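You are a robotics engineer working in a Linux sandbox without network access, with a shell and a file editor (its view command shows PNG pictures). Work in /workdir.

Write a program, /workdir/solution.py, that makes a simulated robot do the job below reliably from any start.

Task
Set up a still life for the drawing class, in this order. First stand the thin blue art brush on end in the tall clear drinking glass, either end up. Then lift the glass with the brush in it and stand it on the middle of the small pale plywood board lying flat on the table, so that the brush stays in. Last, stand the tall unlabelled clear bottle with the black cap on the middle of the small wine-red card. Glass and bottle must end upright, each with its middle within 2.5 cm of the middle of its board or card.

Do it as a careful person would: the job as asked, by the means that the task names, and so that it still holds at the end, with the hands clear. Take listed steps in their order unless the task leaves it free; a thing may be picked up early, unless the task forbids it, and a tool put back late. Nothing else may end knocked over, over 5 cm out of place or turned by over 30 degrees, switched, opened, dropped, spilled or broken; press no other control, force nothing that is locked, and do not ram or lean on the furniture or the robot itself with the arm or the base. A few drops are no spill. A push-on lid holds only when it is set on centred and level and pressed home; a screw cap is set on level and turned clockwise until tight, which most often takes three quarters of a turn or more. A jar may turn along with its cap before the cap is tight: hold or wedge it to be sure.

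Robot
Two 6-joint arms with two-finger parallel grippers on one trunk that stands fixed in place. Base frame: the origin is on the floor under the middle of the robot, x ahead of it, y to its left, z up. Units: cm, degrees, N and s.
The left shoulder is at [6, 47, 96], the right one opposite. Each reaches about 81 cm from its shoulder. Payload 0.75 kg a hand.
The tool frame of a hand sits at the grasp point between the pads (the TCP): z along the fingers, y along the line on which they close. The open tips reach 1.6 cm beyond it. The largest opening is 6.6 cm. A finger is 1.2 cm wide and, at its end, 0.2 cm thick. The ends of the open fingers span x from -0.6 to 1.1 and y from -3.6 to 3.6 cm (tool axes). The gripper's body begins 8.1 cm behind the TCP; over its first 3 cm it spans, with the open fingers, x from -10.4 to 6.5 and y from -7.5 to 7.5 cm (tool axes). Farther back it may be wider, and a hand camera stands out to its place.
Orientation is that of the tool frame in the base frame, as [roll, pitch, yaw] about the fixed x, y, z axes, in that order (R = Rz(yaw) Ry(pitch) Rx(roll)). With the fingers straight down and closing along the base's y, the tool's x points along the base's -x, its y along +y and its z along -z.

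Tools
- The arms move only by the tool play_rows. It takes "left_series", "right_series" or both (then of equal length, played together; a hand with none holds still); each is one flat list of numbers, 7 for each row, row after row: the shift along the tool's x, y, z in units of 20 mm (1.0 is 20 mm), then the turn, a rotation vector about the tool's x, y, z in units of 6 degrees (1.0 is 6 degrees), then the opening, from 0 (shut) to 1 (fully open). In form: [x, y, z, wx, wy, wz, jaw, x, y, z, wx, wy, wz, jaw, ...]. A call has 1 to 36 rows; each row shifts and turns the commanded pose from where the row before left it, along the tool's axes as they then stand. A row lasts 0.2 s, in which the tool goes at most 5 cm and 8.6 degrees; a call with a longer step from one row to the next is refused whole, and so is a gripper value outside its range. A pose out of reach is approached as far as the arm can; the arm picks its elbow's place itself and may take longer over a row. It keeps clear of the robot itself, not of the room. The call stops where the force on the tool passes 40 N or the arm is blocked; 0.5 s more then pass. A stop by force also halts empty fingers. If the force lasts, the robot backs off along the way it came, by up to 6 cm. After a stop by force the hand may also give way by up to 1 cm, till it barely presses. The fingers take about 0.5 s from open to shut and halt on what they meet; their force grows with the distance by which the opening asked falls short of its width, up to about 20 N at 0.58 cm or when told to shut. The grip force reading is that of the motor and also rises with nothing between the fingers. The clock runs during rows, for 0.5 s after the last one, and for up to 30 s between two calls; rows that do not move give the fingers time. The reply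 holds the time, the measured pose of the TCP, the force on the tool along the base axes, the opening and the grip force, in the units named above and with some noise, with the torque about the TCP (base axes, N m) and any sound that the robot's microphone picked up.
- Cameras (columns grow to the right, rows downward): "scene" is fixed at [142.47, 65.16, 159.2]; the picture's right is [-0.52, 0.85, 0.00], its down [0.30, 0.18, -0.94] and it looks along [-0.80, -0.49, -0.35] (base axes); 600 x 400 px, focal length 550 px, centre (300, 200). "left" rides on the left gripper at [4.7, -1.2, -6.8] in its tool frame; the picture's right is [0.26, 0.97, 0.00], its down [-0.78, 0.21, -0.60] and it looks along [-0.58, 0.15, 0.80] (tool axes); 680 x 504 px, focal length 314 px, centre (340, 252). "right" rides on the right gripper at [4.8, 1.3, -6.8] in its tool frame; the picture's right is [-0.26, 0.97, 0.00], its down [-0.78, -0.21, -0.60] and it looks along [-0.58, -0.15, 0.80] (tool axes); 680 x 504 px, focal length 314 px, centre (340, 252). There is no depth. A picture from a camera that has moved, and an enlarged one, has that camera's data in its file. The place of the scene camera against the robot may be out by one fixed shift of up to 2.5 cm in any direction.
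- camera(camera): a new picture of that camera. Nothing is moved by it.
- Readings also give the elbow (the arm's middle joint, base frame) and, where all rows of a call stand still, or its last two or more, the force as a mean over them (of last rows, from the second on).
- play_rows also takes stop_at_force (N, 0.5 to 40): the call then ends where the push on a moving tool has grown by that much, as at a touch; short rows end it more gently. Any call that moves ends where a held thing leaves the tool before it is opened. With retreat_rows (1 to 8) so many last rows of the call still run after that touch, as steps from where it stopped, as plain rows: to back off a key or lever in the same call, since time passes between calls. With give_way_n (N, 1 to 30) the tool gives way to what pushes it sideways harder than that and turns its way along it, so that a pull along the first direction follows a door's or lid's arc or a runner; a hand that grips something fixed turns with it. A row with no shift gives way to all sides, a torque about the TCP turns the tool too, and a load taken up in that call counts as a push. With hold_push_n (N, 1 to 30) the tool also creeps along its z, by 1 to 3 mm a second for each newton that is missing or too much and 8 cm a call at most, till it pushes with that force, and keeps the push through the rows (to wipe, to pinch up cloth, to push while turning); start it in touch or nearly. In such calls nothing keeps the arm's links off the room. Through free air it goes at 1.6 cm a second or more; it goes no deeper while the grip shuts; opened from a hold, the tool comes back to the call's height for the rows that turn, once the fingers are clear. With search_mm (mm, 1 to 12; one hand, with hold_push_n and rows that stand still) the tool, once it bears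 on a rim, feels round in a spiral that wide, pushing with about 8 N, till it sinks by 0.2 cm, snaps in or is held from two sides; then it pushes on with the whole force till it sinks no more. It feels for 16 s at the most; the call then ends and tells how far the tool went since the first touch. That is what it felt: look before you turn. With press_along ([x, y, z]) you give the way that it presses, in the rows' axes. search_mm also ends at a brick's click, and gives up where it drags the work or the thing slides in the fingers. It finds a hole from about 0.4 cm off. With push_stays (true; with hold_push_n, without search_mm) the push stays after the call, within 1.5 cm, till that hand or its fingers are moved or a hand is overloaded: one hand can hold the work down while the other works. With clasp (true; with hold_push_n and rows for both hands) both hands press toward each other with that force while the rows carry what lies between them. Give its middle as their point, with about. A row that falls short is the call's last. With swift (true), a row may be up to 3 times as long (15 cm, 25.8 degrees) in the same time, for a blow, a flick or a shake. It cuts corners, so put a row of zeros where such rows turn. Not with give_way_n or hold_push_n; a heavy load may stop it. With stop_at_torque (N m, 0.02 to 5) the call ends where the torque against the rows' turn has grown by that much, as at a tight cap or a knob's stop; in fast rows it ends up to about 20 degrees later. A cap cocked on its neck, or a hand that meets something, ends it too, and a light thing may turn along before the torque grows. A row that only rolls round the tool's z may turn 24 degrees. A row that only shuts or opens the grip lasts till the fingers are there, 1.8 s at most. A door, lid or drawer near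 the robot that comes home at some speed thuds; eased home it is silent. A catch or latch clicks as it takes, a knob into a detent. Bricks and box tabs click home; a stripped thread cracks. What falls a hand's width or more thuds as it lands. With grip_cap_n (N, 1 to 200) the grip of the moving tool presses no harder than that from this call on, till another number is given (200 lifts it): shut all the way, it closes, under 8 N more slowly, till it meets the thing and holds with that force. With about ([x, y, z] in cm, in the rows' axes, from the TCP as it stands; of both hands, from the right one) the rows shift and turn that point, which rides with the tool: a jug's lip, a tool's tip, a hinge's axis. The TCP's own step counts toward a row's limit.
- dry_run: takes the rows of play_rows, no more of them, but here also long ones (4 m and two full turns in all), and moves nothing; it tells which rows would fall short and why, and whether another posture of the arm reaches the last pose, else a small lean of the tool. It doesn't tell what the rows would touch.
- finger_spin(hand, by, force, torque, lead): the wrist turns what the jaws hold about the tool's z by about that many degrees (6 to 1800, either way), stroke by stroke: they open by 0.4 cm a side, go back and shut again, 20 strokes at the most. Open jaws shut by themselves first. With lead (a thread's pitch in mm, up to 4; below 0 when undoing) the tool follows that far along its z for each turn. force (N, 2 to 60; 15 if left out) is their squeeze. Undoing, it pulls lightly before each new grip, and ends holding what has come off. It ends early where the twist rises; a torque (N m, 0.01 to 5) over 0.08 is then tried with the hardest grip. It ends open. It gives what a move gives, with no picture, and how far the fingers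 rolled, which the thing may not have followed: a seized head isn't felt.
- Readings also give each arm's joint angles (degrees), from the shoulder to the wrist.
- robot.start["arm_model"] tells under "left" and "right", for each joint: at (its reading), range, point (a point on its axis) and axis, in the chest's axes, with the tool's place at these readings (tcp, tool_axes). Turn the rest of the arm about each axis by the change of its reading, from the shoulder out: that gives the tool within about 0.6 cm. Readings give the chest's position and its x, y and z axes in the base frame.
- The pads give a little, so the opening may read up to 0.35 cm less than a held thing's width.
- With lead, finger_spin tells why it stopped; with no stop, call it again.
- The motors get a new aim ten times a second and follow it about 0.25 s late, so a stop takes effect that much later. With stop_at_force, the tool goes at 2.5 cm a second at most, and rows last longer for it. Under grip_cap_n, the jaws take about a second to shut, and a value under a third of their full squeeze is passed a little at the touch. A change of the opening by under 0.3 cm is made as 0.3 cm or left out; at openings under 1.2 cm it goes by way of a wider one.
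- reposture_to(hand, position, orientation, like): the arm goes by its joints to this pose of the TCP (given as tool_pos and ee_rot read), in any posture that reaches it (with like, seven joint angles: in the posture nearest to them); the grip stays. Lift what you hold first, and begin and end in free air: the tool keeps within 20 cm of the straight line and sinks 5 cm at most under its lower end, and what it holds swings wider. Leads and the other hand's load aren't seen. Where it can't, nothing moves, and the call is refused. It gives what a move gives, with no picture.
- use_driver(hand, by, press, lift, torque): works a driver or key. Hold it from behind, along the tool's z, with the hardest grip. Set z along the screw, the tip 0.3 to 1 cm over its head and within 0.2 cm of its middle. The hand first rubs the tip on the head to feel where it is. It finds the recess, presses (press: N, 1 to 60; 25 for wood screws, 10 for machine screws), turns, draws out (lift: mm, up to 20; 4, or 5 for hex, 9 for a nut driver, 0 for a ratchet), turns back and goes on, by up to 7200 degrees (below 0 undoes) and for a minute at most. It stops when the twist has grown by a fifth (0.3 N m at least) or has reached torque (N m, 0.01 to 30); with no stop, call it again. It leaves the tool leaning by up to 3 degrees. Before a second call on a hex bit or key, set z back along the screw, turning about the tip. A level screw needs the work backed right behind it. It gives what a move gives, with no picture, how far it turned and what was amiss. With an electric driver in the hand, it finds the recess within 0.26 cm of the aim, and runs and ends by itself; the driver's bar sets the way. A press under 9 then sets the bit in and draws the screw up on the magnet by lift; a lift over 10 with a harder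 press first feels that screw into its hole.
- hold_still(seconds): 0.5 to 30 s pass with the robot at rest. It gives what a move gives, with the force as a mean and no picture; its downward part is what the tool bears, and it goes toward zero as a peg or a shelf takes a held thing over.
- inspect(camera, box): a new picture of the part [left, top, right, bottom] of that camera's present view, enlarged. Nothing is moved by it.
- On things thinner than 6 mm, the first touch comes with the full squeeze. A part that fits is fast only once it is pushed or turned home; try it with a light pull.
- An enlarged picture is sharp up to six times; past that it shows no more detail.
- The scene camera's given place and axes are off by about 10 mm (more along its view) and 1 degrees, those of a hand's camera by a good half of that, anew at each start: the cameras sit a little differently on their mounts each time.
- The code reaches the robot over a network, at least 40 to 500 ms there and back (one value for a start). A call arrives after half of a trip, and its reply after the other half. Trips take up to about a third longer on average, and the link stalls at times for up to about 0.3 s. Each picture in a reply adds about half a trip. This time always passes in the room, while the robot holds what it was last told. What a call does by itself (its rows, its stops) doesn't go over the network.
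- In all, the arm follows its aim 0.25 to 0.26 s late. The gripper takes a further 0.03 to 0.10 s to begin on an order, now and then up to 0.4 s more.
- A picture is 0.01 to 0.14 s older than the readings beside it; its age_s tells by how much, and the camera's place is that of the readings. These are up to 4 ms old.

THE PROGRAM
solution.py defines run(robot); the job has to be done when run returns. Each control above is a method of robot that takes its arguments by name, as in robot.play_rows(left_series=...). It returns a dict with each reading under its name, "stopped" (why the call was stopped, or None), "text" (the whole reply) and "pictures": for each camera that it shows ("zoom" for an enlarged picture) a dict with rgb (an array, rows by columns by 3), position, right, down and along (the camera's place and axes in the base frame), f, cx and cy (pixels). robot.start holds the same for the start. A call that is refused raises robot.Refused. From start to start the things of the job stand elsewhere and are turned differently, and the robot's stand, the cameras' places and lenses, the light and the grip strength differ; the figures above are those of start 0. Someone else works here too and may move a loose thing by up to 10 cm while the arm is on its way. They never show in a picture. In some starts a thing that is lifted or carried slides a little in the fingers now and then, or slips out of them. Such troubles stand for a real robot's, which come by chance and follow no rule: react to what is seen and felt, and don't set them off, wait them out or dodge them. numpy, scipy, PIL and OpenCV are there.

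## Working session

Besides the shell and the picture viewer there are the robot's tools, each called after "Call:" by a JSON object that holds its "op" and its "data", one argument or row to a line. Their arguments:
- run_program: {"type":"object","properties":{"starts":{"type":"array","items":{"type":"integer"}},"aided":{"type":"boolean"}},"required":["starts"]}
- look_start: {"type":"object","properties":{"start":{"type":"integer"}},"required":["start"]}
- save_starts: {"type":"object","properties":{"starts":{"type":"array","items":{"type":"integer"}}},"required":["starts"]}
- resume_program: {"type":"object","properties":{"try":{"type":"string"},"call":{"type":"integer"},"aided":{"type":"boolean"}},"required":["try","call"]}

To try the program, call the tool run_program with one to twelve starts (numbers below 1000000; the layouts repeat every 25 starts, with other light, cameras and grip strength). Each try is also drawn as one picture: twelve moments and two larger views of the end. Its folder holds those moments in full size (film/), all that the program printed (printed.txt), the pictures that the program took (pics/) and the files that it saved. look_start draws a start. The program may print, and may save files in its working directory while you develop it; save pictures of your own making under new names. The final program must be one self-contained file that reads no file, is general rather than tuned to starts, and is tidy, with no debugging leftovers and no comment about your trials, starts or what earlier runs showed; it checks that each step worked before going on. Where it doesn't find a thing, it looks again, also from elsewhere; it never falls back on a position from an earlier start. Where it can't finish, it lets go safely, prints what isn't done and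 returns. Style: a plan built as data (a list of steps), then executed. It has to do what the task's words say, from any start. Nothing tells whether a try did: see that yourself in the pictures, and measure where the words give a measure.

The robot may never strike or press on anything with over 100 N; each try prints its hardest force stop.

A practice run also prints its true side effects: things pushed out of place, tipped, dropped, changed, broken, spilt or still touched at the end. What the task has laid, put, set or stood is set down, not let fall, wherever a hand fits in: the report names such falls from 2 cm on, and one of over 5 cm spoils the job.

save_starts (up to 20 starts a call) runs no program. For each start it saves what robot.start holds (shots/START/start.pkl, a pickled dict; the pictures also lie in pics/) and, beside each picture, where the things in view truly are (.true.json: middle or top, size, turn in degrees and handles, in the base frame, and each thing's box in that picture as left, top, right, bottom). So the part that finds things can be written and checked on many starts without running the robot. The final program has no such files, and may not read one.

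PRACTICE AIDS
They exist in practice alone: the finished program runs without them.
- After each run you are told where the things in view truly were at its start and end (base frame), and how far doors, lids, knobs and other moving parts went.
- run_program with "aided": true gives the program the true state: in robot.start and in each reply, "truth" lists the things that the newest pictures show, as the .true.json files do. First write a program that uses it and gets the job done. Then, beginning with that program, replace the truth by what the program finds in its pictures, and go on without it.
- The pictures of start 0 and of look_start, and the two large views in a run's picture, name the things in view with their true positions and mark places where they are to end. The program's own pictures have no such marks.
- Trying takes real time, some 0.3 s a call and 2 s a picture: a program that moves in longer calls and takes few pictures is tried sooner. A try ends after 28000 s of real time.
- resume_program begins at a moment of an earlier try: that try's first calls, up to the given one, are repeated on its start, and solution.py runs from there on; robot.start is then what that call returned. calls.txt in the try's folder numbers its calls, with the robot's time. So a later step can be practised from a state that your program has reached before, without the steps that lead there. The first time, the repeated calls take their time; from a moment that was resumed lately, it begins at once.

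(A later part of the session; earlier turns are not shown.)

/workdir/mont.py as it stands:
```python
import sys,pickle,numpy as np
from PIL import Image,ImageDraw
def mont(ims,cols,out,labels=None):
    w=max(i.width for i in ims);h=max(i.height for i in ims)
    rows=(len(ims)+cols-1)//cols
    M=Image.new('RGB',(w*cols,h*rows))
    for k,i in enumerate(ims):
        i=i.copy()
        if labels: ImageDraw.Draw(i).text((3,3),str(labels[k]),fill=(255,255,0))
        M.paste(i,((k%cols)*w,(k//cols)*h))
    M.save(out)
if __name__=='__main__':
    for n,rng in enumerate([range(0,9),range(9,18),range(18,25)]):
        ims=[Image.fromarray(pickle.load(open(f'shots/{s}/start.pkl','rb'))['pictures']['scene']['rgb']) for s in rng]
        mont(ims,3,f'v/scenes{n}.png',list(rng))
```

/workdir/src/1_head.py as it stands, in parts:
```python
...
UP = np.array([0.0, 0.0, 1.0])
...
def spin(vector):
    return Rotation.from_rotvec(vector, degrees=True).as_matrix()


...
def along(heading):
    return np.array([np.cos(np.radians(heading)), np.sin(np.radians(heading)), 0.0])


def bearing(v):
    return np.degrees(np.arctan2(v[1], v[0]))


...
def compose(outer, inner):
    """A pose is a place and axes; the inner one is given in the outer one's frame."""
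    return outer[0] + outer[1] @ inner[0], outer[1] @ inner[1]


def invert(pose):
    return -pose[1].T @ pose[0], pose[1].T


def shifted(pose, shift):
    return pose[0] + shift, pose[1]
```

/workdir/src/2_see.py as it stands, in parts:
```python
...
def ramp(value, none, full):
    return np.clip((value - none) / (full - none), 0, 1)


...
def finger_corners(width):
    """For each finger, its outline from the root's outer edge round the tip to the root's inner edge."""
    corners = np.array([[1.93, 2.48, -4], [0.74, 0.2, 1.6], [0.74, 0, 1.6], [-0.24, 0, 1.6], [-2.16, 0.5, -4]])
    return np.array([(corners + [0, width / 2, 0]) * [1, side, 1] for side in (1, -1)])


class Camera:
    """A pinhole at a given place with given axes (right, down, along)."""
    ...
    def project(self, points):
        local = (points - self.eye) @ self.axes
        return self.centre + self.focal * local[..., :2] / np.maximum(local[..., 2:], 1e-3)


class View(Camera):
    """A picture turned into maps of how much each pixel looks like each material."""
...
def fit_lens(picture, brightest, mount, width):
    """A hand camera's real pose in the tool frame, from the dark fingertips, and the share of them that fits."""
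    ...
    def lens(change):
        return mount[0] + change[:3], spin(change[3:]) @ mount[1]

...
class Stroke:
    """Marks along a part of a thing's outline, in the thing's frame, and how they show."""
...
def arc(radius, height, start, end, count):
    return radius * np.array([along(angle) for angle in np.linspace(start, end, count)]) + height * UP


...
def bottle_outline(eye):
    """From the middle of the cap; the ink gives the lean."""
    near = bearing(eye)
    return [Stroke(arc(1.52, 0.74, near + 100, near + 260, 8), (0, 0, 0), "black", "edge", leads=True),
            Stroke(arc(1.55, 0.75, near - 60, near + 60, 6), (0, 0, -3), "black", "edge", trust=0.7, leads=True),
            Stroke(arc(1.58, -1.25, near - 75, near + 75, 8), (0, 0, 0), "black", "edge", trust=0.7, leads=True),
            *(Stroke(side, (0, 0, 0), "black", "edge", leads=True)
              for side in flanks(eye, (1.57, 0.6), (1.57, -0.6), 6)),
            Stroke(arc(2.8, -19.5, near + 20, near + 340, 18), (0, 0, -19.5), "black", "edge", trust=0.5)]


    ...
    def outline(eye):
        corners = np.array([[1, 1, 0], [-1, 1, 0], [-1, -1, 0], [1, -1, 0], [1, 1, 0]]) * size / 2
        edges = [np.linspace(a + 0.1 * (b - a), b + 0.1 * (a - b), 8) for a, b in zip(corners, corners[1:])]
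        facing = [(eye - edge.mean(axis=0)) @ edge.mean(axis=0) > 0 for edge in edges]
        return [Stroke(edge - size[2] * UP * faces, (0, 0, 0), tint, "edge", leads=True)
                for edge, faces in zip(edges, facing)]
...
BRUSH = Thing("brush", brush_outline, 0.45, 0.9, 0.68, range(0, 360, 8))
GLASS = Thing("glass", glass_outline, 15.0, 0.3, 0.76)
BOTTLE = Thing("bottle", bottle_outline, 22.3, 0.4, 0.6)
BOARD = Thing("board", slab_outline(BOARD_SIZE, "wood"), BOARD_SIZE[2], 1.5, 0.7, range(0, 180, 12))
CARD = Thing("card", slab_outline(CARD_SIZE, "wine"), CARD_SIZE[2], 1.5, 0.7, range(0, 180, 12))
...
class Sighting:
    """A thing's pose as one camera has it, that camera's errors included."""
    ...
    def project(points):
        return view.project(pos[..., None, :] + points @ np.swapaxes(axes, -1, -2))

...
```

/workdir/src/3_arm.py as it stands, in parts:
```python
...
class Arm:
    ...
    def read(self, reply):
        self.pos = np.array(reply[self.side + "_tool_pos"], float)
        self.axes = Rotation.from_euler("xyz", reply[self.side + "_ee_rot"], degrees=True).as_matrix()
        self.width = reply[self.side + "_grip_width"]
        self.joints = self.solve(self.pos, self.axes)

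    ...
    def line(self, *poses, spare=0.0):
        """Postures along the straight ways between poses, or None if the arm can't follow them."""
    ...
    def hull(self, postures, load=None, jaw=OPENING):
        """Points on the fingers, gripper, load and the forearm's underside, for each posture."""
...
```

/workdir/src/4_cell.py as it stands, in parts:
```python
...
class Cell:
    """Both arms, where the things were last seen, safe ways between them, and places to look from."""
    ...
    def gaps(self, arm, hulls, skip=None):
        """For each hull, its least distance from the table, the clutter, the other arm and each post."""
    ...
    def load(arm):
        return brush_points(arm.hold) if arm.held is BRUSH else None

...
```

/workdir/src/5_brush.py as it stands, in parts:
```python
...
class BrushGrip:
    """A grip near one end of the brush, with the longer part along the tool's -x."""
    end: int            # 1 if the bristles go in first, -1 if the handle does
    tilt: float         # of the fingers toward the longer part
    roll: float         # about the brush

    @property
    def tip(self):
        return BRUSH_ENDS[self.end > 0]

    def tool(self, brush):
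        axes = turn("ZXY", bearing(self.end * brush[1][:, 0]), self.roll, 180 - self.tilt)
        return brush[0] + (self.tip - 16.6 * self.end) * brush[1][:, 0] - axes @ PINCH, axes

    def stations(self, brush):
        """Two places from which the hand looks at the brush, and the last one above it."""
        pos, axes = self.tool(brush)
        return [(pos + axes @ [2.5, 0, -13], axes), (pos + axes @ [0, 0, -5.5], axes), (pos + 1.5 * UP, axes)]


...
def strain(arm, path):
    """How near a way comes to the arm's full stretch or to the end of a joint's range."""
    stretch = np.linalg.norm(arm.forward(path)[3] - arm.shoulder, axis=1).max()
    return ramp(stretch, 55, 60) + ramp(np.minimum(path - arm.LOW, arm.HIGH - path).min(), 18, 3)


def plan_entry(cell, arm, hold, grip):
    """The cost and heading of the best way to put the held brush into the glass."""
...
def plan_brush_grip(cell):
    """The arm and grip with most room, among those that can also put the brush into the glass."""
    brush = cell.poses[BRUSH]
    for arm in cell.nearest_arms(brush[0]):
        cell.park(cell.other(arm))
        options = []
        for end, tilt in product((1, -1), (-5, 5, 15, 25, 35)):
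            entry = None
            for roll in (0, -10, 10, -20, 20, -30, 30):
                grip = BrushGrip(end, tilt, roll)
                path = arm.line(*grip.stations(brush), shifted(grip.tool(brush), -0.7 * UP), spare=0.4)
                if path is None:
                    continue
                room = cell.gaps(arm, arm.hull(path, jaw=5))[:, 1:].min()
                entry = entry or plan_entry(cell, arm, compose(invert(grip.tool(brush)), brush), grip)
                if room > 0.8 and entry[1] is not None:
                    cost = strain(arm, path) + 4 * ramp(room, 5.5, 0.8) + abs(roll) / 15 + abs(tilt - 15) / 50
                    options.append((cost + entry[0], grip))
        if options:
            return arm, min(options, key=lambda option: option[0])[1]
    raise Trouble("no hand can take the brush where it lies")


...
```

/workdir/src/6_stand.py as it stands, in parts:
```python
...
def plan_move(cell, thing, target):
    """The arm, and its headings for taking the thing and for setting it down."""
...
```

```bash
cd /workdir && cat runs/009_start0/log.txt; ls runs/009_start0 runs/009_start0/pics; cat runs/009_start0/calls.txt | cut -c1-200
```

```text
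    2     r to [ 31.41 -36.49 128.69] off [ 0.02  0.37 -0.23]  
    2   v0 glass wide 0.91 [ 44.37 -28.94 104.25] lean [1.2 0.3] place [ 45.  -28.8 104.7]  true [ 45.2 -28.2  97.5]
    2   v0 board wide 0.89 [55.8  -5.75 91.23] lean [0.9 0. ] place [56.4 -5.7 91.7]  true [55.5 -5.3 90.9]
    2   v0 card wide 0.91 [47.28 15.88 88.37] lean [1.5 1. ] place [48.4 16.6 89.9]  true [45.7 14.1 90.1]
    2   v0 bottle wide 0.31 [ 46.31   8.47 113.75] lean [-0.5 -1.3] place [ 46.1   8.  112.5] NO true [ 61.5  12.9 101.4]
    2   v0 brush wide 0.81 [ 62.72 -31.45  90.43] lean [ 0.  -0.1] place [ 62.7 -31.5  90.4]  true [ 61.5 -28.   90.5]
   12     l to [ 37.11  34.09 128.81] off [ 0.37 -0.35 -0.38]  
   12   v1 bottle wide 0.56 [ 63.88  11.86 111.55] lean [-0.5 -2.2] place [ 63.7  11.  112.2] NO true [ 61.5  12.9 101.4]
   21     r to [ 28.19  -0.75 125.82] off [ 0.44  0.29 -0.9 ]  
   21   v2 bottle wide 0.57 [ 62.48  10.84 111.56] lean [ 0.9 -0.3] place [ 62.8  10.7 112.1] NO true [ 61.5  12.9 101.4]
   29     l to [ 45.56  24.16 125.13] off [ 0.14  0.27 -0.17]  
   29   v3 bottle wide 0.50 [ 38.83  24.89 111.28] lean [-1.6 -0.7] place [ 38.2  24.6 111.6] NO true [ 61.5  12.9 101.4]
   33     r to [ 33.45 -30.2  130.71] off [-0.31 -0.19  0.29]  
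   33   v4 bottle wide 0.48 [ 76.64 -34.37 113.56] lean [-1.2  0.3] place [ 76.1 -34.2 112.6] NO true [ 61.5  12.9 101.4]
   37     l to [ 34.06  48.74 129.83] off [-0.52 -0.11  0.23]  
   37   v5 bottle wide 0.62 [ 60.89  16.05 110.34] lean [-0.1 -2.4] place [ 60.8  14.9 111.8]  true [ 61.5  12.9 101.4]
   45     l to [ 29.99  47.05 115.76] off [ 0.32 -0.15 -0.01]  
   45 brush grip right BrushGrip(end=1, tilt=15, roll=-30)
   50     r to [ 62.73 -42.05 101.74] off [ 0.23 -0.56 -0.15]  
   50   v6 brush near 1.00 [ 62.86 -30.64  91.05] lean [ 0.3 -0.9] place [ 62.9 -30.9  90.7]  true [ 61.5 -28.   90.5]
   52     r to [ 62.78 -35.71  96.62] off [ 0.03 -0.18 -0.12]  
   54 right jaw 2.6 -> 2.61 [ 62.8  -35.91  96.43]
   56     r to [ 63.98 -32.79  93.4 ] off [0.12 0.14 0.05]  
   57     r to [ 63.98 -32.79  92.8 ] off [ 0.04 -0.11 -0.03] touch 
   59     r to [ 63.98 -32.79  92.5 ] off [ 0.06 -0.11  0.04] touch 
   60     r to [ 63.98 -32.79  92.2 ] off [ 0.02 -0.16 -0.  ] touch 
   61     r to [ 63.98 -32.79  91.9 ] off [ 0.04 -0.19  0.27] touch 
   62     r to [ 63.98 -32.79  91.6 ] off [ 0.04 -0.19  0.57] touch 
   64 right jaw 0 -> 0.0 [ 63.97 -33.13  91.49]
   64 TROUBLE the fingers missed the brush
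   64 Traceback (most recent call last):
  File "solution.py", line 1274, in run
    try: _run(_Robot(robot))
         ~~~~^^^^^^^^^^^^^^^
  File "solution.py", line 1214, in run
    step.do(cell)
    ~~~~~~~^^^^^^
  File "solution.py", line 943, in put_brush_in_glass
    arm, grip = take_brush(cell)
                ~~~~~~~~~~^^^^^^
  File "solution.py", line 911, in take_brush
    raise Trouble("the fingers missed the brush")
<run_path>.Trouble: the fingers missed the brush

runs/009_start0:
calls.txt
film
film.png
log.pkl
log.txt
pics
printed.txt
solution.py

runs/009_start0/pics:
000_left.json
000_left.png
000_right.json
000_right.png
000_scene.json
000_scene.png
002_right.json
002_right.png
005_left.json
005_left.png
008_right.json
008_right.png
011_left.json
011_left.png
013_right.json
013_right.png
016_left.json
016_left.png
020_right.json
020_right.png
023_right.json
023_right.png
1 2.5 s play_rows
2 2.6 s camera
3 12.2 s play_rows
4 12.3 s camera
5 20.9 s play_rows
6 21.0 s camera
7 28.8 s play_rows
8 28.9 s camera
9 33.0 s play_rows
10 33.2 s camera
11 37.4 s play_rows
12 37.5 s camera
13 45.2 s play_rows
14 49.7 s play_rows
15 49.8 s camera
16 52.3 s play_rows
17 52.4 s camera
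18 54.1 s play_rows
19 56.2 s play_rows
20 57.4 s play_rows
21 58.6 s play_rows
22 59.8 s play_rows
23 61.1 s play_rows
24 62.3 s play_rows
25 63.9 s play_rows
```

View /workdir/runs/009_start0/film.png

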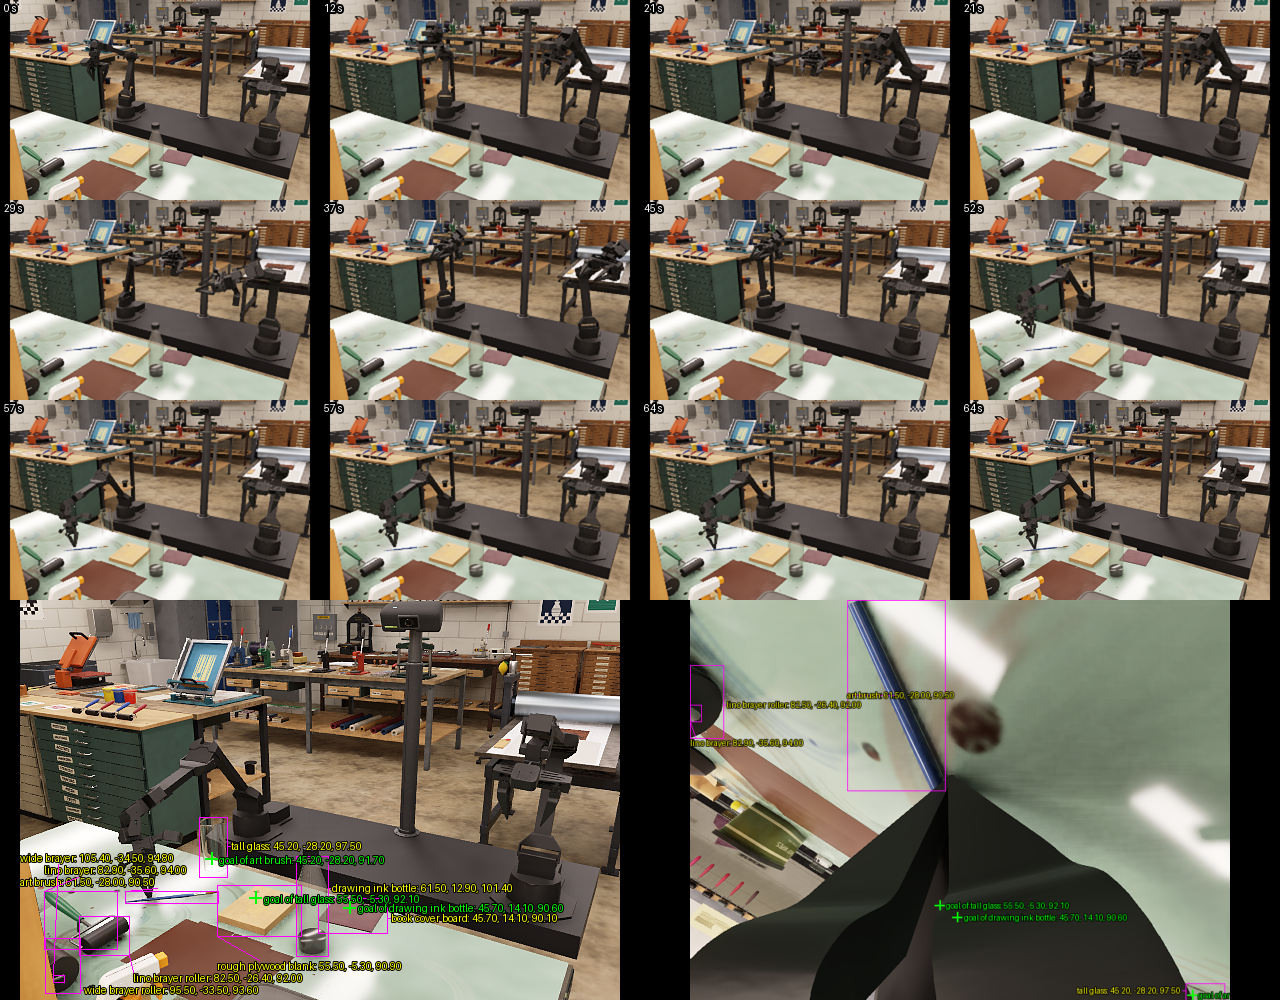

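```bash
cd /workdir && cat > dev.py <<'EOF'
import glob,pickle,time,sys,os,json
from dataclasses import replace
import numpy as np
np.set_printoptions(precision=2,suppress=True,linewidth=200)
exec(''.join(open(f).read() for f in sorted(glob.glob('/workdir/src/*.py'))))
from mont import mont,Image,ImageDraw
NAMES={'brush':'art brush','glass':'tall glass','bottle':'drawing ink bottle','board':'rough plywood blank','card':'book cover board'}
THINGS={t.name:t for t in (BRUSH,GLASS,BOTTLE,BOARD,CARD)}
def mkview(raw,lens):
    pic,(p,R),_,w=raw
    return View(pic,(p+R@lens[0],R@lens[1]),p+finger_corners(w)@R.T)
def draw(pic,view,items,z=2,box=None):
    im=Image.fromarray(pic['rgb']); 
    if box is None: box=(0,0,im.width,im.height)
    box=[int(b) for b in box]; im=im.crop(box).resize((int((box[2]-box[0])*z),int((box[3]-box[1])*z)),Image.BICUBIC); d=ImageDraw.Draw(im)
    for th,s in items:
        if s is None: continue
        for st in th.outline((view.eye-s.pos)@s.axes):
            for u in (view.project(s.pos+st.points@s.axes.T)+.5-box[:2])*z: d.ellipse([u[0]-1,u[1]-1,u[0]+1,u[1]+1],fill=(255,0,0))
    return im
def around(pic,view,th,s,size=270):
    U=np.vstack([view.project(s.pos+st.points@s.axes.T) for st in th.outline((view.eye-s.pos)@s.axes)]); c=(U.max(0)+U.min(0))/2; h=int(min(300,np.ptp(U,axis=0).max()/2+12)); c=c.astype(int)
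    return draw(pic,view,[(th,s)],size/2/h,(c[0]-h,c[1]-h,c[0]+h,c[1]+h))
def lenses(st,log):
    out={}
    for side in('left','right'):
        L=[raw for tag,sd,raw in log if sd==side]; br=np.max([st['pictures'][side]['rgb'].mean(2),L[0][0]['rgb'].mean(2)],0).astype(np.float32)
        out[side]=fit_lens(L[0][0],br,L[0][2],L[0][3])[0]
    return out
def rundir(r):
    return sorted(glob.glob(f'/workdir/runs/{r}*'))[-1]
def runlog(r):
    L=pickle.load(open(rundir(r)+'/log.pkl','rb')); V=[e for e in L if e[0]=='view']; return L,V
def viewof(e,pose=None):
    v=View(e[1],e[2],e[3])
    if pose is not None: v.eye,v.axes=pose
    return v
class FakeRobot:
    def __init__(s,n=0): s.start=pickle.load(open(f'/workdir/shots/{n}/start.pkl','rb'))
def layout(n):
    out={}
    for cam in('scene','left','right'):
        for x in json.load(open(f'/workdir/shots/{n}/pics/000_{cam}.true.json'))['things']:
            for k,v in NAMES.items():
                if x['name']==v:
                    th=THINGS[k]; R=spin(x['yaw']*UP); p=np.array([*x['centre'][:2],x['foot_top_z'][0]+th.height])
                    if th is BRUSH: p=p-2.9*R[:,0]
                    out[th]=(p,R)
    return out
EOF
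cat > sv.py <<'EOF'
# show views of a run with what was found: sv.py run k1 k2 ... [-z zoom] [-c cols]
from dev import *
a=sys.argv[1:]; z=1.0; cols=2; crop=False
if '-z' in a: i=a.index('-z'); z=float(a[i+1]); del a[i:i+2]
if '-c' in a: i=a.index('-c'); cols=int(a[i+1]); del a[i:i+2]
if '-a' in a: a.remove('-a'); crop=True
L,V=runlog(a[0]); ims=[]; labs=[]
for k in map(int,a[1:]):
    im=Image.fromarray(V[k][1]['rgb']); im=im.resize((int(im.width*z),int(im.height*z)),Image.BICUBIC); d=ImageDraw.Draw(im); lab=f'v{k}'
    for e in L:
        if e[0]=='search' and e[1]==k and e[7] is not None: pose,name,r=e[2],e[3],e[7]
        elif e[0]=='pick' and k in e[1]: pose,name,r=e[2][e[1].index(k)],e[3],e[4]
        else: continue
        cam=Camera(V[k][1],pose); lab+=f' {name} {r[2]:.2f}'
        if crop:
            ims.append(around(V[k][1],cam,THINGS[name],Sighting(r[0],r[1],cam.eye,r[2]),int(300*z))); labs.append(f'v{k} {name} {r[2]:.2f}'); continue
        for st in THINGS[name].outline((cam.eye-r[0])@r[1]):
            for u in (cam.project(r[0]+st.points@r[1].T)+.5)*z: d.ellipse([u[0]-.8,u[1]-.8,u[0]+.8,u[1]+.8],fill=(255,0,0))
    if not crop: ims.append(im); labs.append(lab)
mont(ims,cols,'v/a.png',labs)
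EOF
OMP_NUM_THREADS=1 python3 sv.py 009_start0 0 1 2 5 6 7 -z 0.9 -c 2
```

```text
(no output)
```

View /workdir/v/a.png

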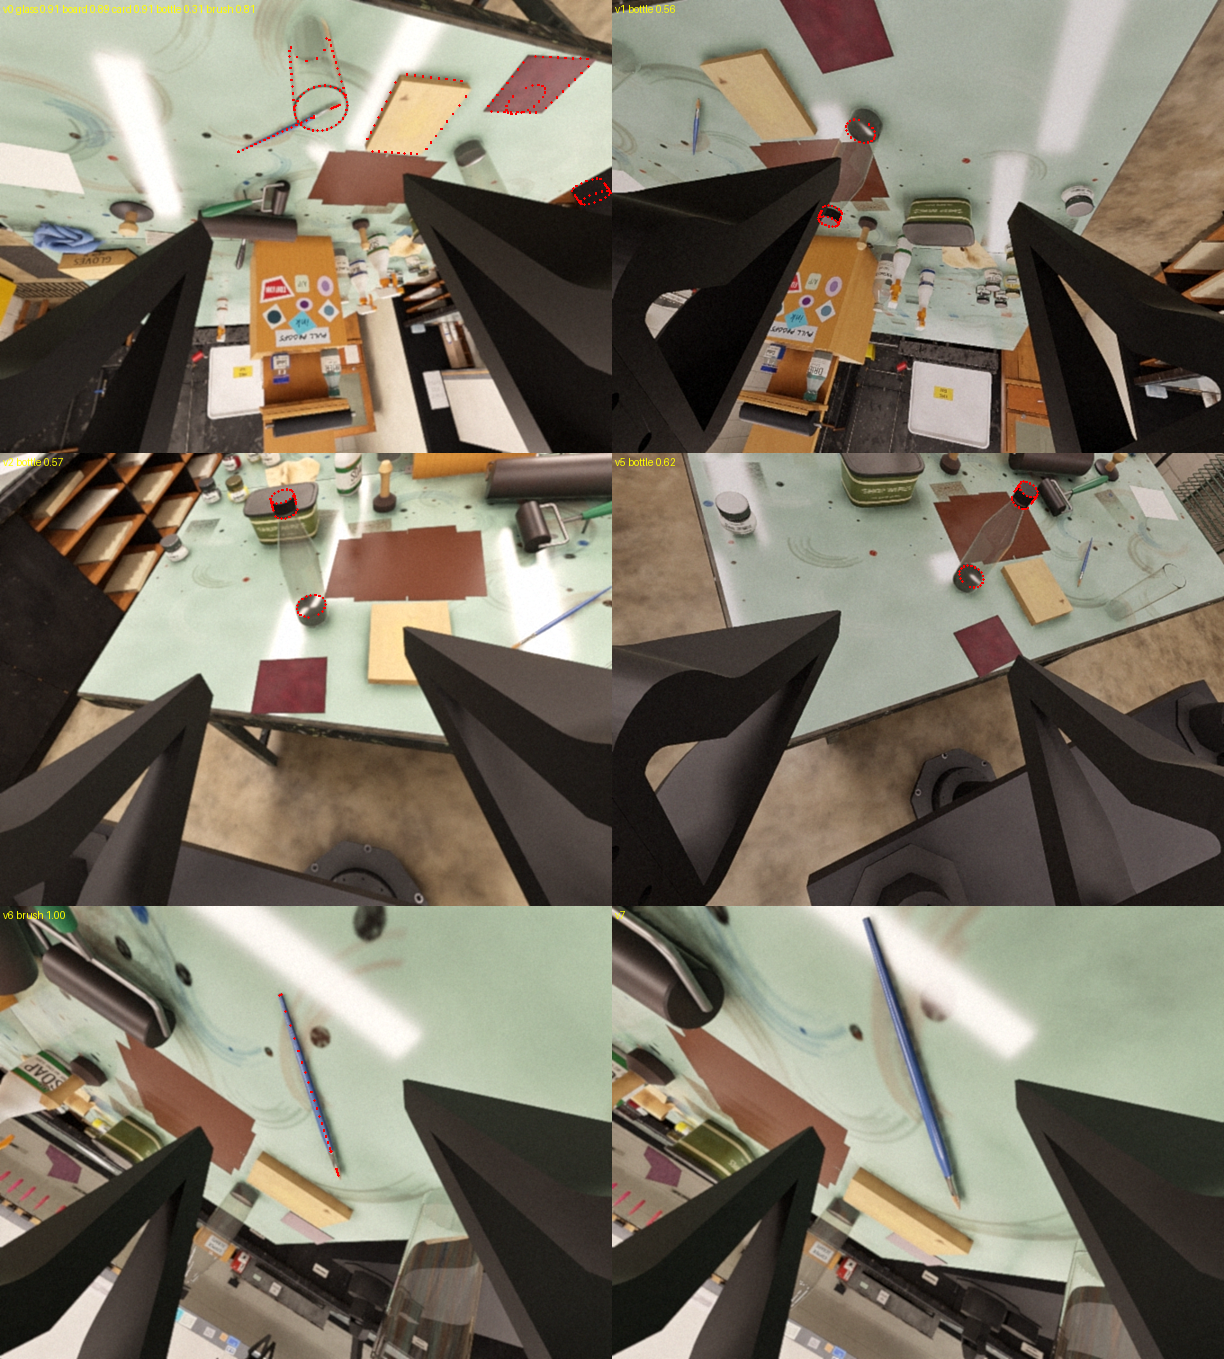

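```bash
cd /workdir && cat > p1.py <<'EOF'
from dev import *
Cell.park=lambda s,a:None
for n in range(25):
    c=Cell(FakeRobot(n)); c.poses=layout(n); t=time.time()
    b=c.poses[BRUSH]; out=f'{n} brush {b[0][:2]} {bearing(b[1][:,0]):.0f} glass {c.poses[GLASS][0][:2]} '
    try:
        arm,g=plan_brush_grip(c); path=arm.line(*g.stations(b),shifted(g.tool(b),-0.7*UP),spare=.4)
        e=plan_entry(c,arm,compose(invert(g.tool(b)),b),g)
        out+=f'{arm.side} {g} strain {strain(arm,path):.2f} room {c.gaps(arm,arm.hull(path,jaw=5))[:,1:].min():.1f} entry {e[0]:.2f} {e[1]:.0f}'
        c.lean=along(e[1])
    except Trouble as x: out+=str(x)
    out+=f' t{time.time()-t:.1f}'; del c.poses[BRUSH]
    for th,tg in((GLASS,BOARD),(BOTTLE,CARD)):
        t=time.time()
        try: arm,take,put=plan_move(c,th,tg); out+=f' | {arm.side[0]} {take:.0f} {put:.0f}'
        except Trouble as x: out+=' | '+str(x)
        out+=f' t{time.time()-t:.1f}'
        c.poses[th]=(c.poses[tg][0]+th.height*UP,np.eye(3))
    print(out)
EOF
OMP_NUM_THREADS=1 python3 p1.py
```

```text
0 brush [ 63.4  -30.19] 131 glass [ 45.2 -28.2] right BrushGrip(end=1, tilt=15, roll=-30) strain 0.73 room 6.0 entry 0.02 58 t0.4 | r -2 5 t0.1 | l -67 -68 t0.1
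1 brush [ 63.11 -24.23] -154 glass [ 44.5 -21.1] right BrushGrip(end=-1, tilt=15, roll=30) strain 0.00 room 5.6 entry 0.02 66 t0.3 | r 69 72 t0.1 | l -48 -60 t0.1
2 brush [ 63.05 -23.5 ] -144 glass [ 43.6 -31.9] right BrushGrip(end=-1, tilt=15, roll=20) strain 0.00 room 2.9 entry 0.02 54 t0.3 | r -6 11 t0.1 | l -6 -6 t0.1
3 brush [ 63.91 -32.95] -150 glass [ 45.2 -25.3] right BrushGrip(end=-1, tilt=15, roll=0) strain 0.00 room 5.3 entry 0.02 61 t0.3 | r 1 12 t0.1 | l -51 -69 t0.1
4 brush [ 62.25 -32.42] 53 glass [ 55.5 -14.7] right BrushGrip(end=1, tilt=15, roll=0) strain 0.05 room 11.4 entry 0.35 57 t0.2 | r 68 69 t0.1 | l -49 -51 t0.1
5 brush [ 68.13 -28.45] 129 glass [ 52.7 -10.8] right BrushGrip(end=-1, tilt=-5, roll=30) strain 0.00 room 6.4 entry 0.02 70 t0.2 | r 66 64 t0.1 | l -51 -57 t0.1
6 brush [ 61.78 -22.68] -133 glass [ 46.  -25.1] right BrushGrip(end=-1, tilt=25, roll=30) strain 0.00 room 4.1 entry 0.02 61 t0.3 | r 1 9 t0.1 | l -61 -68 t0.1
7 brush [ 57.62 -37.45] -7 glass [ 48.7 -19.4] right BrushGrip(end=1, tilt=15, roll=0) strain 0.00 room 6.2 entry 0.02 65 t0.2 | r 5 8 t0.1 | l -8 -5 t0.1
8 brush [ 63.95 -36.87] 73 glass [ 54.9 -26.7] right BrushGrip(end=1, tilt=25, roll=0) strain 0.67 room 7.2 entry 0.09 47 t0.3 | r 58 62 t0.1 | l -52 -62 t0.1
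9 brush [ 53.23 -43.23] 115 glass [ 47.5 -22. ] right BrushGrip(end=1, tilt=-5, roll=0) strain 0.17 room 9.0 entry 0.02 63 t0.5 | r 3 6 t0.1 | l 3 -2 t0.1
10 brush [ 47.64 -20.54] 32 glass [42.6 -5.2] right BrushGrip(end=1, tilt=15, roll=0) strain 0.00 room 6.7 entry 0.02 81 t0.2 | l -20 -13 t0.1 | l -43 -48 t0.1
11 brush [ 55.57 -30.41] -20 glass [ 49.9 -11.7] right BrushGrip(end=1, tilt=5, roll=0) strain 0.00 room 6.3 entry 0.02 71 t0.2 | r 74 78 t0.1 | l 7 5 t0.1
12 brush [ 61.55 -40.3 ] 89 glass [ 51.8 -29.8] right BrushGrip(end=1, tilt=25, roll=-10) strain 0.35 room 6.2 entry 0.02 53 t0.4 | r -7 0 t0.1 | l -64 -64 t0.1
13 brush [ 61.09 -24.11] -142 glass [59.  -7.5] right BrushGrip(end=-1, tilt=5, roll=0) strain 0.00 room 10.8 entry 0.92 61 t0.1 | l -32 -14 t0.0 | l 14 11 t0.1
14 brush [ 59.39 -35.44] 21 glass [ 60.3 -24.4] right BrushGrip(end=1, tilt=15, roll=20) strain 0.00 room 5.8 entry 0.31 47 t0.2 | r -5 4 t0.1 | l -4 -0 t0.1
15 brush [ 55.41 -23.89] 59 glass [55.6 -5.3] right BrushGrip(end=1, tilt=5, roll=0) strain 0.20 room 8.1 entry 0.70 64 t0.1 | l -26 -8 t0.0 | l 19 11 t0.1
16 brush [ 56.95 -44.98] 97 glass [ 46.3 -26.8] right BrushGrip(end=1, tilt=15, roll=-10) strain 0.04 room 11.7 entry 0.02 59 t0.5 | r -1 5 t0.1 | l -61 -70 t0.1
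17 brush [ 55.5  -20.23] -82 glass [ 43.3 -22.7] right BrushGrip(end=-1, tilt=25, roll=0) strain 0.67 room 6.6 entry 0.02 65 t0.4 | r 68 68 t0.1 | l 9 10 t0.1
18 brush [ 59.45 -11.02] -83 glass [ 50.7 -12.7] right BrushGrip(end=-1, tilt=35, roll=-10) strain 0.34 room 3.5 entry 2.04 62 t0.2 | r 66 67 t0.1 | l -41 -44 t0.1
19 brush [ 65.54 -44.46] 132 glass [ 44.5 -35.4] right BrushGrip(end=-1, tilt=-5, roll=10) strain 0.52 room 5.0 entry 0.10 57 t0.4 | r 52 64 t0.1 | l -68 -75 t0.1
20 brush [ 63.33 -26.65] -129 glass [ 44.7 -23.2] right BrushGrip(end=-1, tilt=15, roll=0) strain 0.00 room 6.0 entry 0.02 64 t0.3 | r 4 4 t0.1 | l -60 -69 t0.1
21 brush [ 66.28 -38.5 ] 174 glass [ 49.2 -25.1] right BrushGrip(end=-1, tilt=5, roll=10) strain 0.00 room 5.5 entry 0.02 59 t0.3 | r 62 71 t0.1 | l -64 -71 t0.1
22 brush [ 63.76 -37.36] 152 glass [ 56.6 -16.5] right BrushGrip(end=-1, tilt=5, roll=0) strain 0.23 room 5.2 entry 0.02 63 t0.2 | r 66 65 t0.1 | l -48 -55 t0.1
23 brush [ 45.82 -33.12] 27 glass [ 58.1 -18.2] right BrushGrip(end=1, tilt=5, roll=0) strain 0.00 room 8.6 entry 0.06 53 t0.2 | r 1 7 t0.1 | l -50 -62 t0.1
24 brush [ 61.8  -35.31] -131 glass [ 43.2 -38. ] right BrushGrip(end=-1, tilt=25, roll=20) strain 0.00 room 4.5 entry 0.02 46 t0.4 | r 49 67 t0.1 | l -6 -9 t0.1
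```

```bash
cd /workdir && python3 - <<'EOF'
import re
p='src/5_brush.py'; s=open(p).read()
s=s.replace('''    end: int            # 1 if the bristles go in first, -1 if the handle does
''','''    end: int            # 1 if the bristles go in first, -1 if the handle does
    length: float       # of the longer part
''')
s=s.replace("(self.tip - 16.6 * self.end)","(self.tip - self.length * self.end)")
s=s.replace('''        """Two places from which the hand looks at the brush, and the last one above it."""
        pos, axes = self.tool(brush)
        return [(pos + axes @ [2.5, 0, -13], axes), (pos + axes @ [0, 0, -5.5], axes), (pos + 1.5 * UP, axes)]
''','''        """The places from which the hand looks at the brush as it comes down."""
        pos, axes = self.tool(brush)
        return [(pos + axes @ way, axes) for way in ([2.5, 0, -13], [0, 0, -5.5], [0, 0, -2.2])]
''')
s=s.replace('''        for end, tilt in product((1, -1), (-5, 5, 15, 25, 35)):
            entry = None
            for roll in (0, -10, 10, -20, 20, -30, 30):
                grip = BrushGrip(end, tilt, roll)
''','''        for (end, length), tilt in product(((1, 16.6), (1, 20.0), (-1, 16.0), (-1, 17.8)), (-15, -5, 5, 15, 25, 35)):
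            entry = None
            for roll in (0, -8, 8, -16, 16, -24, 24, -32, 32):
                grip = BrushGrip(end, length, tilt, roll)
''')
s=s.replace("cost = strain(arm, path) + 4 * ramp(room, 5.5, 0.8) + abs(roll) / 15 + abs(tilt - 15) / 50",
"cost = strain(arm, path) + 6 * ramp(room, 5, 0.8) ** 2 + (roll / 14) ** 2 + abs(tilt - 12) / 40\n                    cost += 0.2 * abs(length - 16.4)")
open(p,'w').write(s)
EOF
OMP_NUM_THREADS=1 python3 p1.py | cut -d'|' -f1 | sed 's/BrushGrip//'
```

```text
0 brush [ 63.4  -30.19] 131 glass [ 45.2 -28.2] right (end=1, length=16.6, tilt=-5, roll=-16) strain 0.79 room 3.6 entry 0.02 58 t1.0 
1 brush [ 63.11 -24.23] -154 glass [ 44.5 -21.1] right (end=-1, length=16.0, tilt=5, roll=8) strain 0.33 room 3.1 entry 0.02 66 t0.5 
2 brush [ 63.05 -23.5 ] -144 glass [ 43.6 -31.9] right (end=-1, length=16.0, tilt=5, roll=8) strain 0.60 room 3.2 entry 0.10 62 t0.6 
3 brush [ 63.91 -32.95] -150 glass [ 45.2 -25.3] right (end=-1, length=16.0, tilt=15, roll=0) strain 0.00 room 5.3 entry 0.02 61 t0.6 
4 brush [ 62.25 -32.42] 53 glass [ 55.5 -14.7] right (end=1, length=16.6, tilt=15, roll=0) strain 0.05 room 11.4 entry 0.35 57 t0.5 
5 brush [ 68.13 -28.45] 129 glass [ 52.7 -10.8] right (end=-1, length=16.0, tilt=5, roll=16) strain 0.86 room 4.0 entry 0.02 70 t0.5 
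6 brush [ 61.78 -22.68] -133 glass [ 46.  -25.1] right (end=-1, length=17.8, tilt=25, roll=16) strain 0.00 room 2.5 entry 0.02 61 t0.7 
7 brush [ 57.62 -37.45] -7 glass [ 48.7 -19.4] right (end=1, length=16.6, tilt=15, roll=0) strain 0.00 room 6.2 entry 0.02 65 t0.6 
8 brush [ 63.95 -36.87] 73 glass [ 54.9 -26.7] right (end=1, length=16.6, tilt=25, roll=-8) strain 0.00 room 5.4 entry 0.09 47 t0.7 
9 brush [ 53.23 -43.23] 115 glass [ 47.5 -22. ] right (end=-1, length=16.0, tilt=-5, roll=0) strain 0.00 room 5.3 entry 0.02 63 t1.1 
10 brush [ 47.64 -20.54] 32 glass [42.6 -5.2] right (end=1, length=16.6, tilt=15, roll=0) strain 0.00 room 6.7 entry 0.02 81 t0.5 
11 brush [ 55.57 -30.41] -20 glass [ 49.9 -11.7] right (end=1, length=16.6, tilt=15, roll=0) strain 0.00 room 5.2 entry 0.06 63 t0.7 
12 brush [ 61.55 -40.3 ] 89 glass [ 51.8 -29.8] right (end=1, length=16.6, tilt=15, roll=-8) strain 0.53 room 4.6 entry 0.02 53 t1.1 
13 brush [ 61.09 -24.11] -142 glass [59.  -7.5] right (end=-1, length=16.0, tilt=5, roll=0) strain 0.03 room 10.5 entry 0.84 61 t0.3 
14 brush [ 59.39 -35.44] 21 glass [ 60.3 -24.4] right (end=1, length=16.6, tilt=15, roll=8) strain 0.00 room 4.4 entry 0.31 47 t0.4 
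15 brush [ 55.41 -23.89] 59 glass [55.6 -5.3] right (end=1, length=16.6, tilt=5, roll=0) strain 0.20 room 8.1 entry 0.70 64 t0.4 
16 brush [ 56.95 -44.98] 97 glass [ 46.3 -26.8] right (end=1, length=16.6, tilt=5, roll=-8) strain 0.04 room 9.7 entry 0.02 59 t1.1 
17 brush [ 55.5  -20.23] -82 glass [ 43.3 -22.7] right (end=-1, length=17.8, tilt=15, roll=-8) strain 0.01 room 4.9 entry 0.02 65 t1.1 
18 brush [ 59.45 -11.02] -83 glass [ 50.7 -12.7] right (end=-1, length=16.0, tilt=35, roll=-8) strain 0.65 room 3.3 entry 1.70 62 t0.6 
19 brush [ 65.54 -44.46] 132 glass [ 44.5 -35.4] right (end=-1, length=17.8, tilt=5, roll=0) strain 0.75 room 4.0 entry 0.02 49 t0.8 
20 brush [ 63.33 -26.65] -129 glass [ 44.7 -23.2] right (end=-1, length=16.0, tilt=15, roll=0) strain 0.00 room 6.0 entry 0.02 64 t0.7 
21 brush [ 66.28 -38.5 ] 174 glass [ 49.2 -25.1] right (end=-1, length=16.0, tilt=5, roll=8) strain 0.00 room 5.8 entry 0.02 59 t0.5 
22 brush [ 63.76 -37.36] 152 glass [ 56.6 -16.5] right (end=-1, length=16.0, tilt=15, roll=0) strain 0.00 room 4.5 entry 0.26 55 t0.6 
23 brush [ 45.82 -33.12] 27 glass [ 58.1 -18.2] right (end=1, length=16.6, tilt=5, roll=0) strain 0.00 room 8.6 entry 0.06 53 t0.6 
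24 brush [ 61.8  -35.31] -131 glass [ 43.2 -38. ] right (end=-1, length=16.0, tilt=15, roll=8) strain 0.00 room 3.0 entry 0.10 54 t0.8 
```

```bash
cd /workdir && cat > z.py <<'EOF'
from dev import *
L,V=runlog('009_start0')
ims=[]
for k,box in ((1,(200,100,340,270)),(2,(250,25,390,205)),(5,(360,15,500,175)),(0,(490,130,680,260))):
    im=Image.fromarray(V[k][1]['rgb']).crop(box); ims.append(im.resize((im.width*3,im.height*3),Image.BICUBIC))
mont(ims,4,'v/a.png')
EOF
OMP_NUM_THREADS=1 python3 z.py; cat data.py t3.py t4.py
```

```text
import glob,pickle,numpy as np
def load(pat='runs/00[78]_start*/log.pkl'):
    out=[]
    for f in sorted(glob.glob(pat)):
        st,log=pickle.load(open(f,'rb')); out.append((int(f.split('start')[1].split('/')[0]),st,log))
    return out
def proj(pic,P):
    d=np.array(P,float)-pic['position']; z=d@pic['along']
    return np.stack([pic['cx']+pic['f']*(d@pic['right'])/z,pic['cy']+pic['f']*(d@pic['down'])/z],-1)
from dev import *
D=load(); ims=[];lab=[]
what=sys.argv[1]; th={'glass':GLASS,'bottle':BOTTLE}[what]; R=[]
for s,st,log in D:
    Ls=lenses(st,log); T={t['name']:t for t in st['truth']}; line=f'{s}'; c=np.array(T[NAMES[what]]['centre']); P=[]
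    for tag,side,raw in log:
        if tag[:-1]!=what: continue
        v=mkview(raw,Ls[side] or raw[2]); t=time.time(); r=search(v,replace(th,enough=0),np.r_[c[:2],90+th.height],4); t=time.time()-t
        p,A=raw[1]; h=bearing(A[:,2]); F=spin(h*UP); lv=p+r.level@(r.pos-p)
        P.append(((lv-p)@F,(lv-[c[0],c[1],90+th.height])@F))
        line+=f' | {r.score:.2f} {P[-1][1]} tilt {np.degrees(r.axes[:,2]@F)[:2].round(1)}'
        if tag[-1] in sys.argv[2]: ims.append(around(raw[0],v,th,r)); lab.append(f'{s}{tag[-1]} {r.score:.2f}')
    print(line); 
    if len(P)==3: R.append([P[0][1]-P[2][1],P[1][1]-P[2][1]])
R=np.array(R); print(np.median(R,0),R.std(0),t)
mont(ims,7,'v/a.png',lab)
from dev import *
from multiprocessing import Pool
TH={t.name:t for t in (BRUSH,GLASS,BOTTLE,BOARD,CARD)}
def job(a):
    s,st,log=a; Ls=lenses(st,log); T={t['name']:t for t in st['truth']}; out=[]
    for k,(tag,side,raw) in enumerate(log+[('scene','',None)]):
        if tag[:3] not in('sur','obs','sce'): continue
        pic=raw[0] if raw else st['pictures']['scene']; v=mkview(raw,Ls[side] or raw[2]) if raw else View(pic)
        for n in sys.argv[1:]:
            th=TH[n]; r=search(v,replace(th,enough=0))
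            if r is None: continue
            tr=T[NAMES[n]]; c=np.array(tr['centre']); bad=0
            if th is BRUSH: c=c-2.9*along(tr['yaw']); bad=abs((bearing(r.axes[:,0])-tr["yaw"]+180)%360-180)>20
            e=apart(r.place,c); out.append((n,s,tag+side[:1],r.score,e,bad or e>7,np.array(around(pic,v,th,r,200))))
    return out
with Pool(2) as p: R=sum(p.map(job,load()),[])
ims=[];lab=[]
for n in sys.argv[1:]:
    for sc in(0,1):
        Q=[r for r in R if r[0]==n and (r[2]=='scene')==sc]; good=[r for r in Q if not r[5]]; bad=sorted([r for r in Q if r[5]],key=lambda r:-r[3])
        if good: print(n,'scene' if sc else '','good',len(good),np.percentile([r[3] for r in good],[0,10,25,50]),'err',np.percentile([r[4] for r in good if r[3]>.62] or [0],[50,90,100]),'bad',len(bad),np.array([r[3] for r in bad[:6]]))
        if not sc:
            for r in bad[:4]+sorted(good,key=lambda r:r[3])[:2]+sorted([g for g in good if g[3]>.62],key=lambda r:-r[4])[:3]: ims.append(Image.fromarray(r[6])); lab.append(f'{r[1]}{r[2]} {r[3]:.2f} e{r[4]:.1f}')
mont(ims,9,'v/a.png',lab)
```

View /workdir/v/a.png

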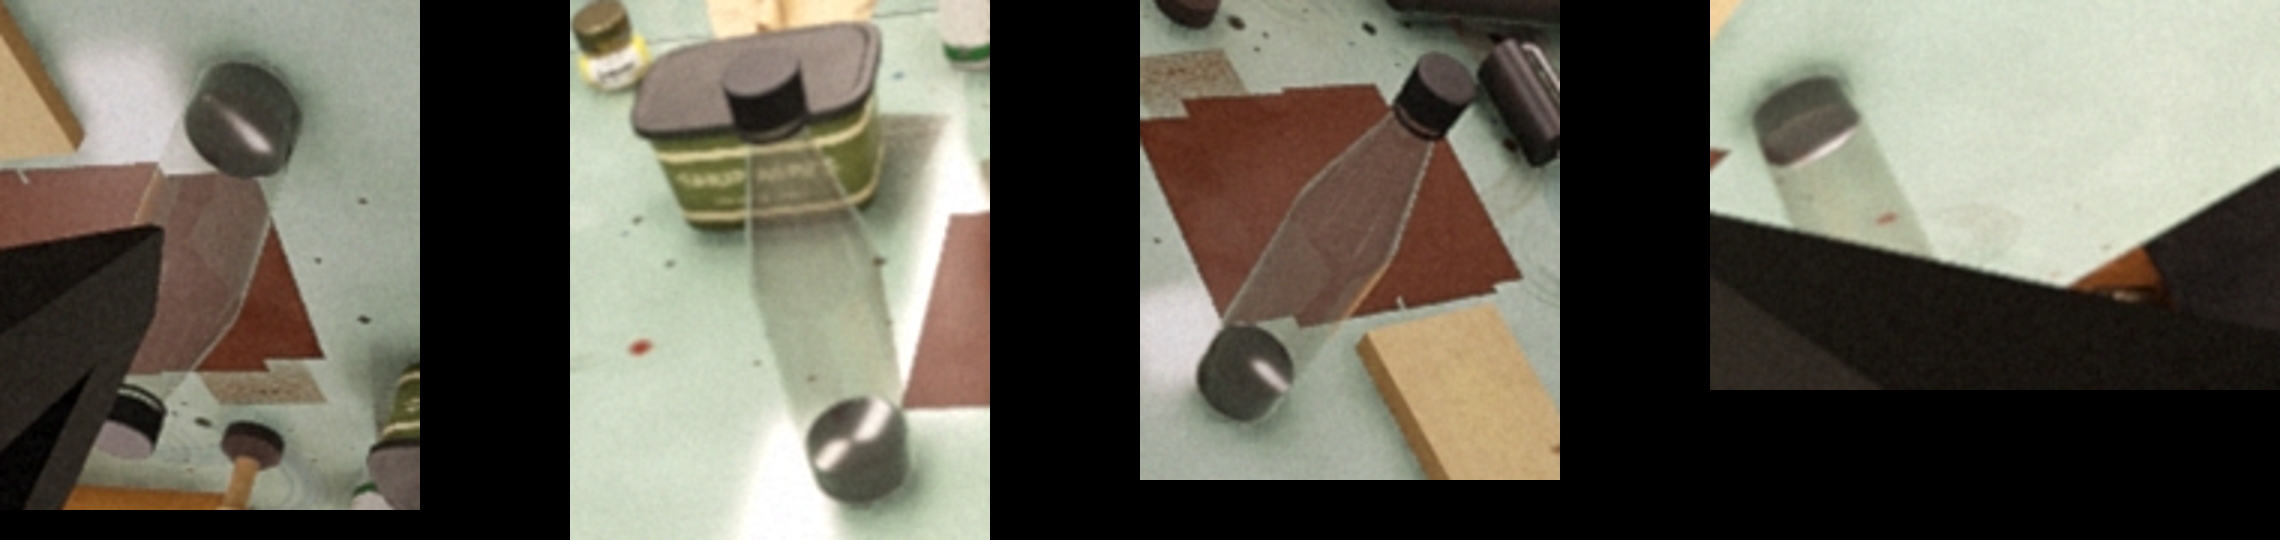

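```bash
cd /workdir && sed -i 's/^from dev import \*/from dev import *\nfrom data import load/' t3.py t4.py && export OMP_NUM_THREADS=1 && time python3 t4.py bottle glass && python3 - <<'EOF'
p='/workdir/src/2_see.py'; s=open(p).read()
s=s.replace('''            Stroke(arc(2.8, -19.5, near + 20, near + 340, 18), (0, 0, -19.5), "black", "edge", trust=0.5)]''',
'''            Stroke(arc(2.8, -19.5, near + 90, near + 270, 10), (0, 0, -20), "black", "edge", trust=0.5),
            Stroke(arc(2.8, -21.8, near - 90, near + 90, 10), (0, 0, -21), "black", "edge", trust=0.5)]''')
open(p,'w').write(s)
EOF
python3 t4.py bottle; python3 t3.py bottle 0 | tail -16
```

```text
bottle  good 16 [0.26 0.48 0.61 0.65] err [1.34 2.5  3.25] bad 46 [0.55 0.51 0.49 0.48 0.44 0.43]
bottle scene good 6 [0.55 0.58 0.61 0.64] err [1.73 3.78 4.29] bad 8 [0.61 0.54 0.48 0.47 0.38 0.34]
glass  good 46 [0.68 0.79 0.83 0.87] err [1.07 2.28 3.33] bad 16 [0.72 0.7  0.68 0.62 0.58 0.57]
glass scene good 7 [0.64 0.65 0.66 0.73] err [2.14 5.17 6.77] bad 7 [0.69 0.67 0.66 0.64 0.63 0.61]
bottle  good 15 [0.5  0.64 0.72 0.75] err [0.91 2.46 3.1 ] bad 47 [0.53 0.53 0.5  0.47 0.45 0.43]
bottle scene good 7 [0.54 0.55 0.59 0.65] err [1.59 2.74 2.94] bad 7 [0.54 0.53 0.41 0.4  0.39 0.32]
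26 | 0.71 [-1.18 -1.9   0.83] tilt [-2.4 -1.1] | 0.73 [-1.1  -1.96  0.43] tilt [-2.2 -1.5] | 0.71 [-1.02 -1.87  0.3 ] tilt [-2.1 -1.4]
27 | 0.71 [ 0.36 -0.88  0.17] tilt [-1.3 -0.3] | 0.68 [ 0.08 -1.07  0.22] tilt [-1.3 -0.1] | 0.51 [-0.1  -1.11  0.28] tilt [-1.6  0. ]
28 | 0.66 [-0.25  1.   -0.22] tilt [0.7 2. ] | 0.63 [ 0.03  1.03 -0.26] tilt [0.4 2.1] | 0.63 [ 0.06  0.95 -0.35] tilt [-0.7  0.1]
29 | 0.82 [-0.28 -0.44 -1.09] tilt [ 2.3 -2.6] | 0.75 [ 0.2  -0.92 -1.16] tilt [ 2.6 -2.9] | 0.66 [-0.31 -0.91 -0.88] tilt [ 1.2 -3.3]
30 | 0.85 [ 0.02 -0.05  0.04] tilt [ 0.  -3.2] | 0.69 [-0.33 -0.01  0.05] tilt [-0.9 -3.1] | 0.69 [-0.23 -0.01  0.  ] tilt [-1.  -3.3]
31 | 0.67 [-0.2   1.16 -0.27] tilt [1.3 1.8] | 0.62 [-0.04  1.16 -0.24] tilt [0.6 2.2] | 0.60 [ 0.1   1.08 -0.23] tilt [0.5 2.1]
32 | 0.77 [-0.06 -1.26  0.7 ] tilt [-2.3 -2.3] | 0.73 [-0.17 -1.53  0.6 ] tilt [-1.9 -2. ] | 0.67 [-0.38 -1.57  0.62] tilt [-2.  -1.7]
33 | 0.61 [1.15 0.12 0.14] tilt [-0.2  0.4] | 0.65 [ 0.13 -0.13  0.44] tilt [-1.4  0.1] | 0.61 [ 0.06 -0.23  0.39] tilt [-1.6 -0. ]
34 | 0.75 [ 0.24  0.35 -0.15] tilt [ 0.1 -2.2] | 0.67 [ 0.03  0.33 -0.04] tilt [-0.6 -2.2] | 0.68 [ 0.1   0.31 -0.01] tilt [-0.8 -2. ]
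35 | 0.70 [-0.1  -0.11  0.02] tilt [-0.2 -2. ] | 0.62 [-0.07 -0.16 -0.04] tilt [-0.4 -2.1] | 0.61 [-0.34 -0.1  -0.1 ] tilt [-3.9 -4.3]
36 | 0.78 [-0.97  2.    1.07] tilt [-2.9  0.6] | 0.70 [-1.03  2.19  0.78] tilt [-2.5  1. ] | 0.66 [-1.18  2.04  0.8 ] tilt [-2.7  1.1]
37 | 0.77 [-0.82 -1.38  0.05] tilt [-0.8  0.1] | 0.72 [-0.71 -1.19 -0.2 ] tilt [-0.8  0.1] | 0.79 [-0.4  -1.06 -0.35] tilt [-0.3  0.3]
38 | 0.85 [ 0.57 -0.57 -0.34] tilt [ 1.1 -0.2] | 0.67 [ 0.21 -0.56 -0.21] tilt [ 0.2 -0.1] | 0.62 [ 0.1  -0.52 -0.13] tilt [-0.5 -0.2]
[[0.18 0.01 0.05]
 [0.04 0.01 0.02]] [[0.38 0.19 0.24]
 [0.2  0.08 0.1 ]] 0.5292909145355225
real	2m10.793s
user	3m28.785s
sys	0m11.268s
Traceback (most recent call last):
  File "/workdir/t3.py", line 17, in <module>
    mont(ims,7,'v/a.png',lab)
    ~~~~^^^^^^^^^^^^^^^^^^^^^
  File "/workdir/mont.py", line 4, in mont
    w=max(i.width for i in ims);h=max(i.height for i in ims)
ValueError: max() iterable argument is empty
```

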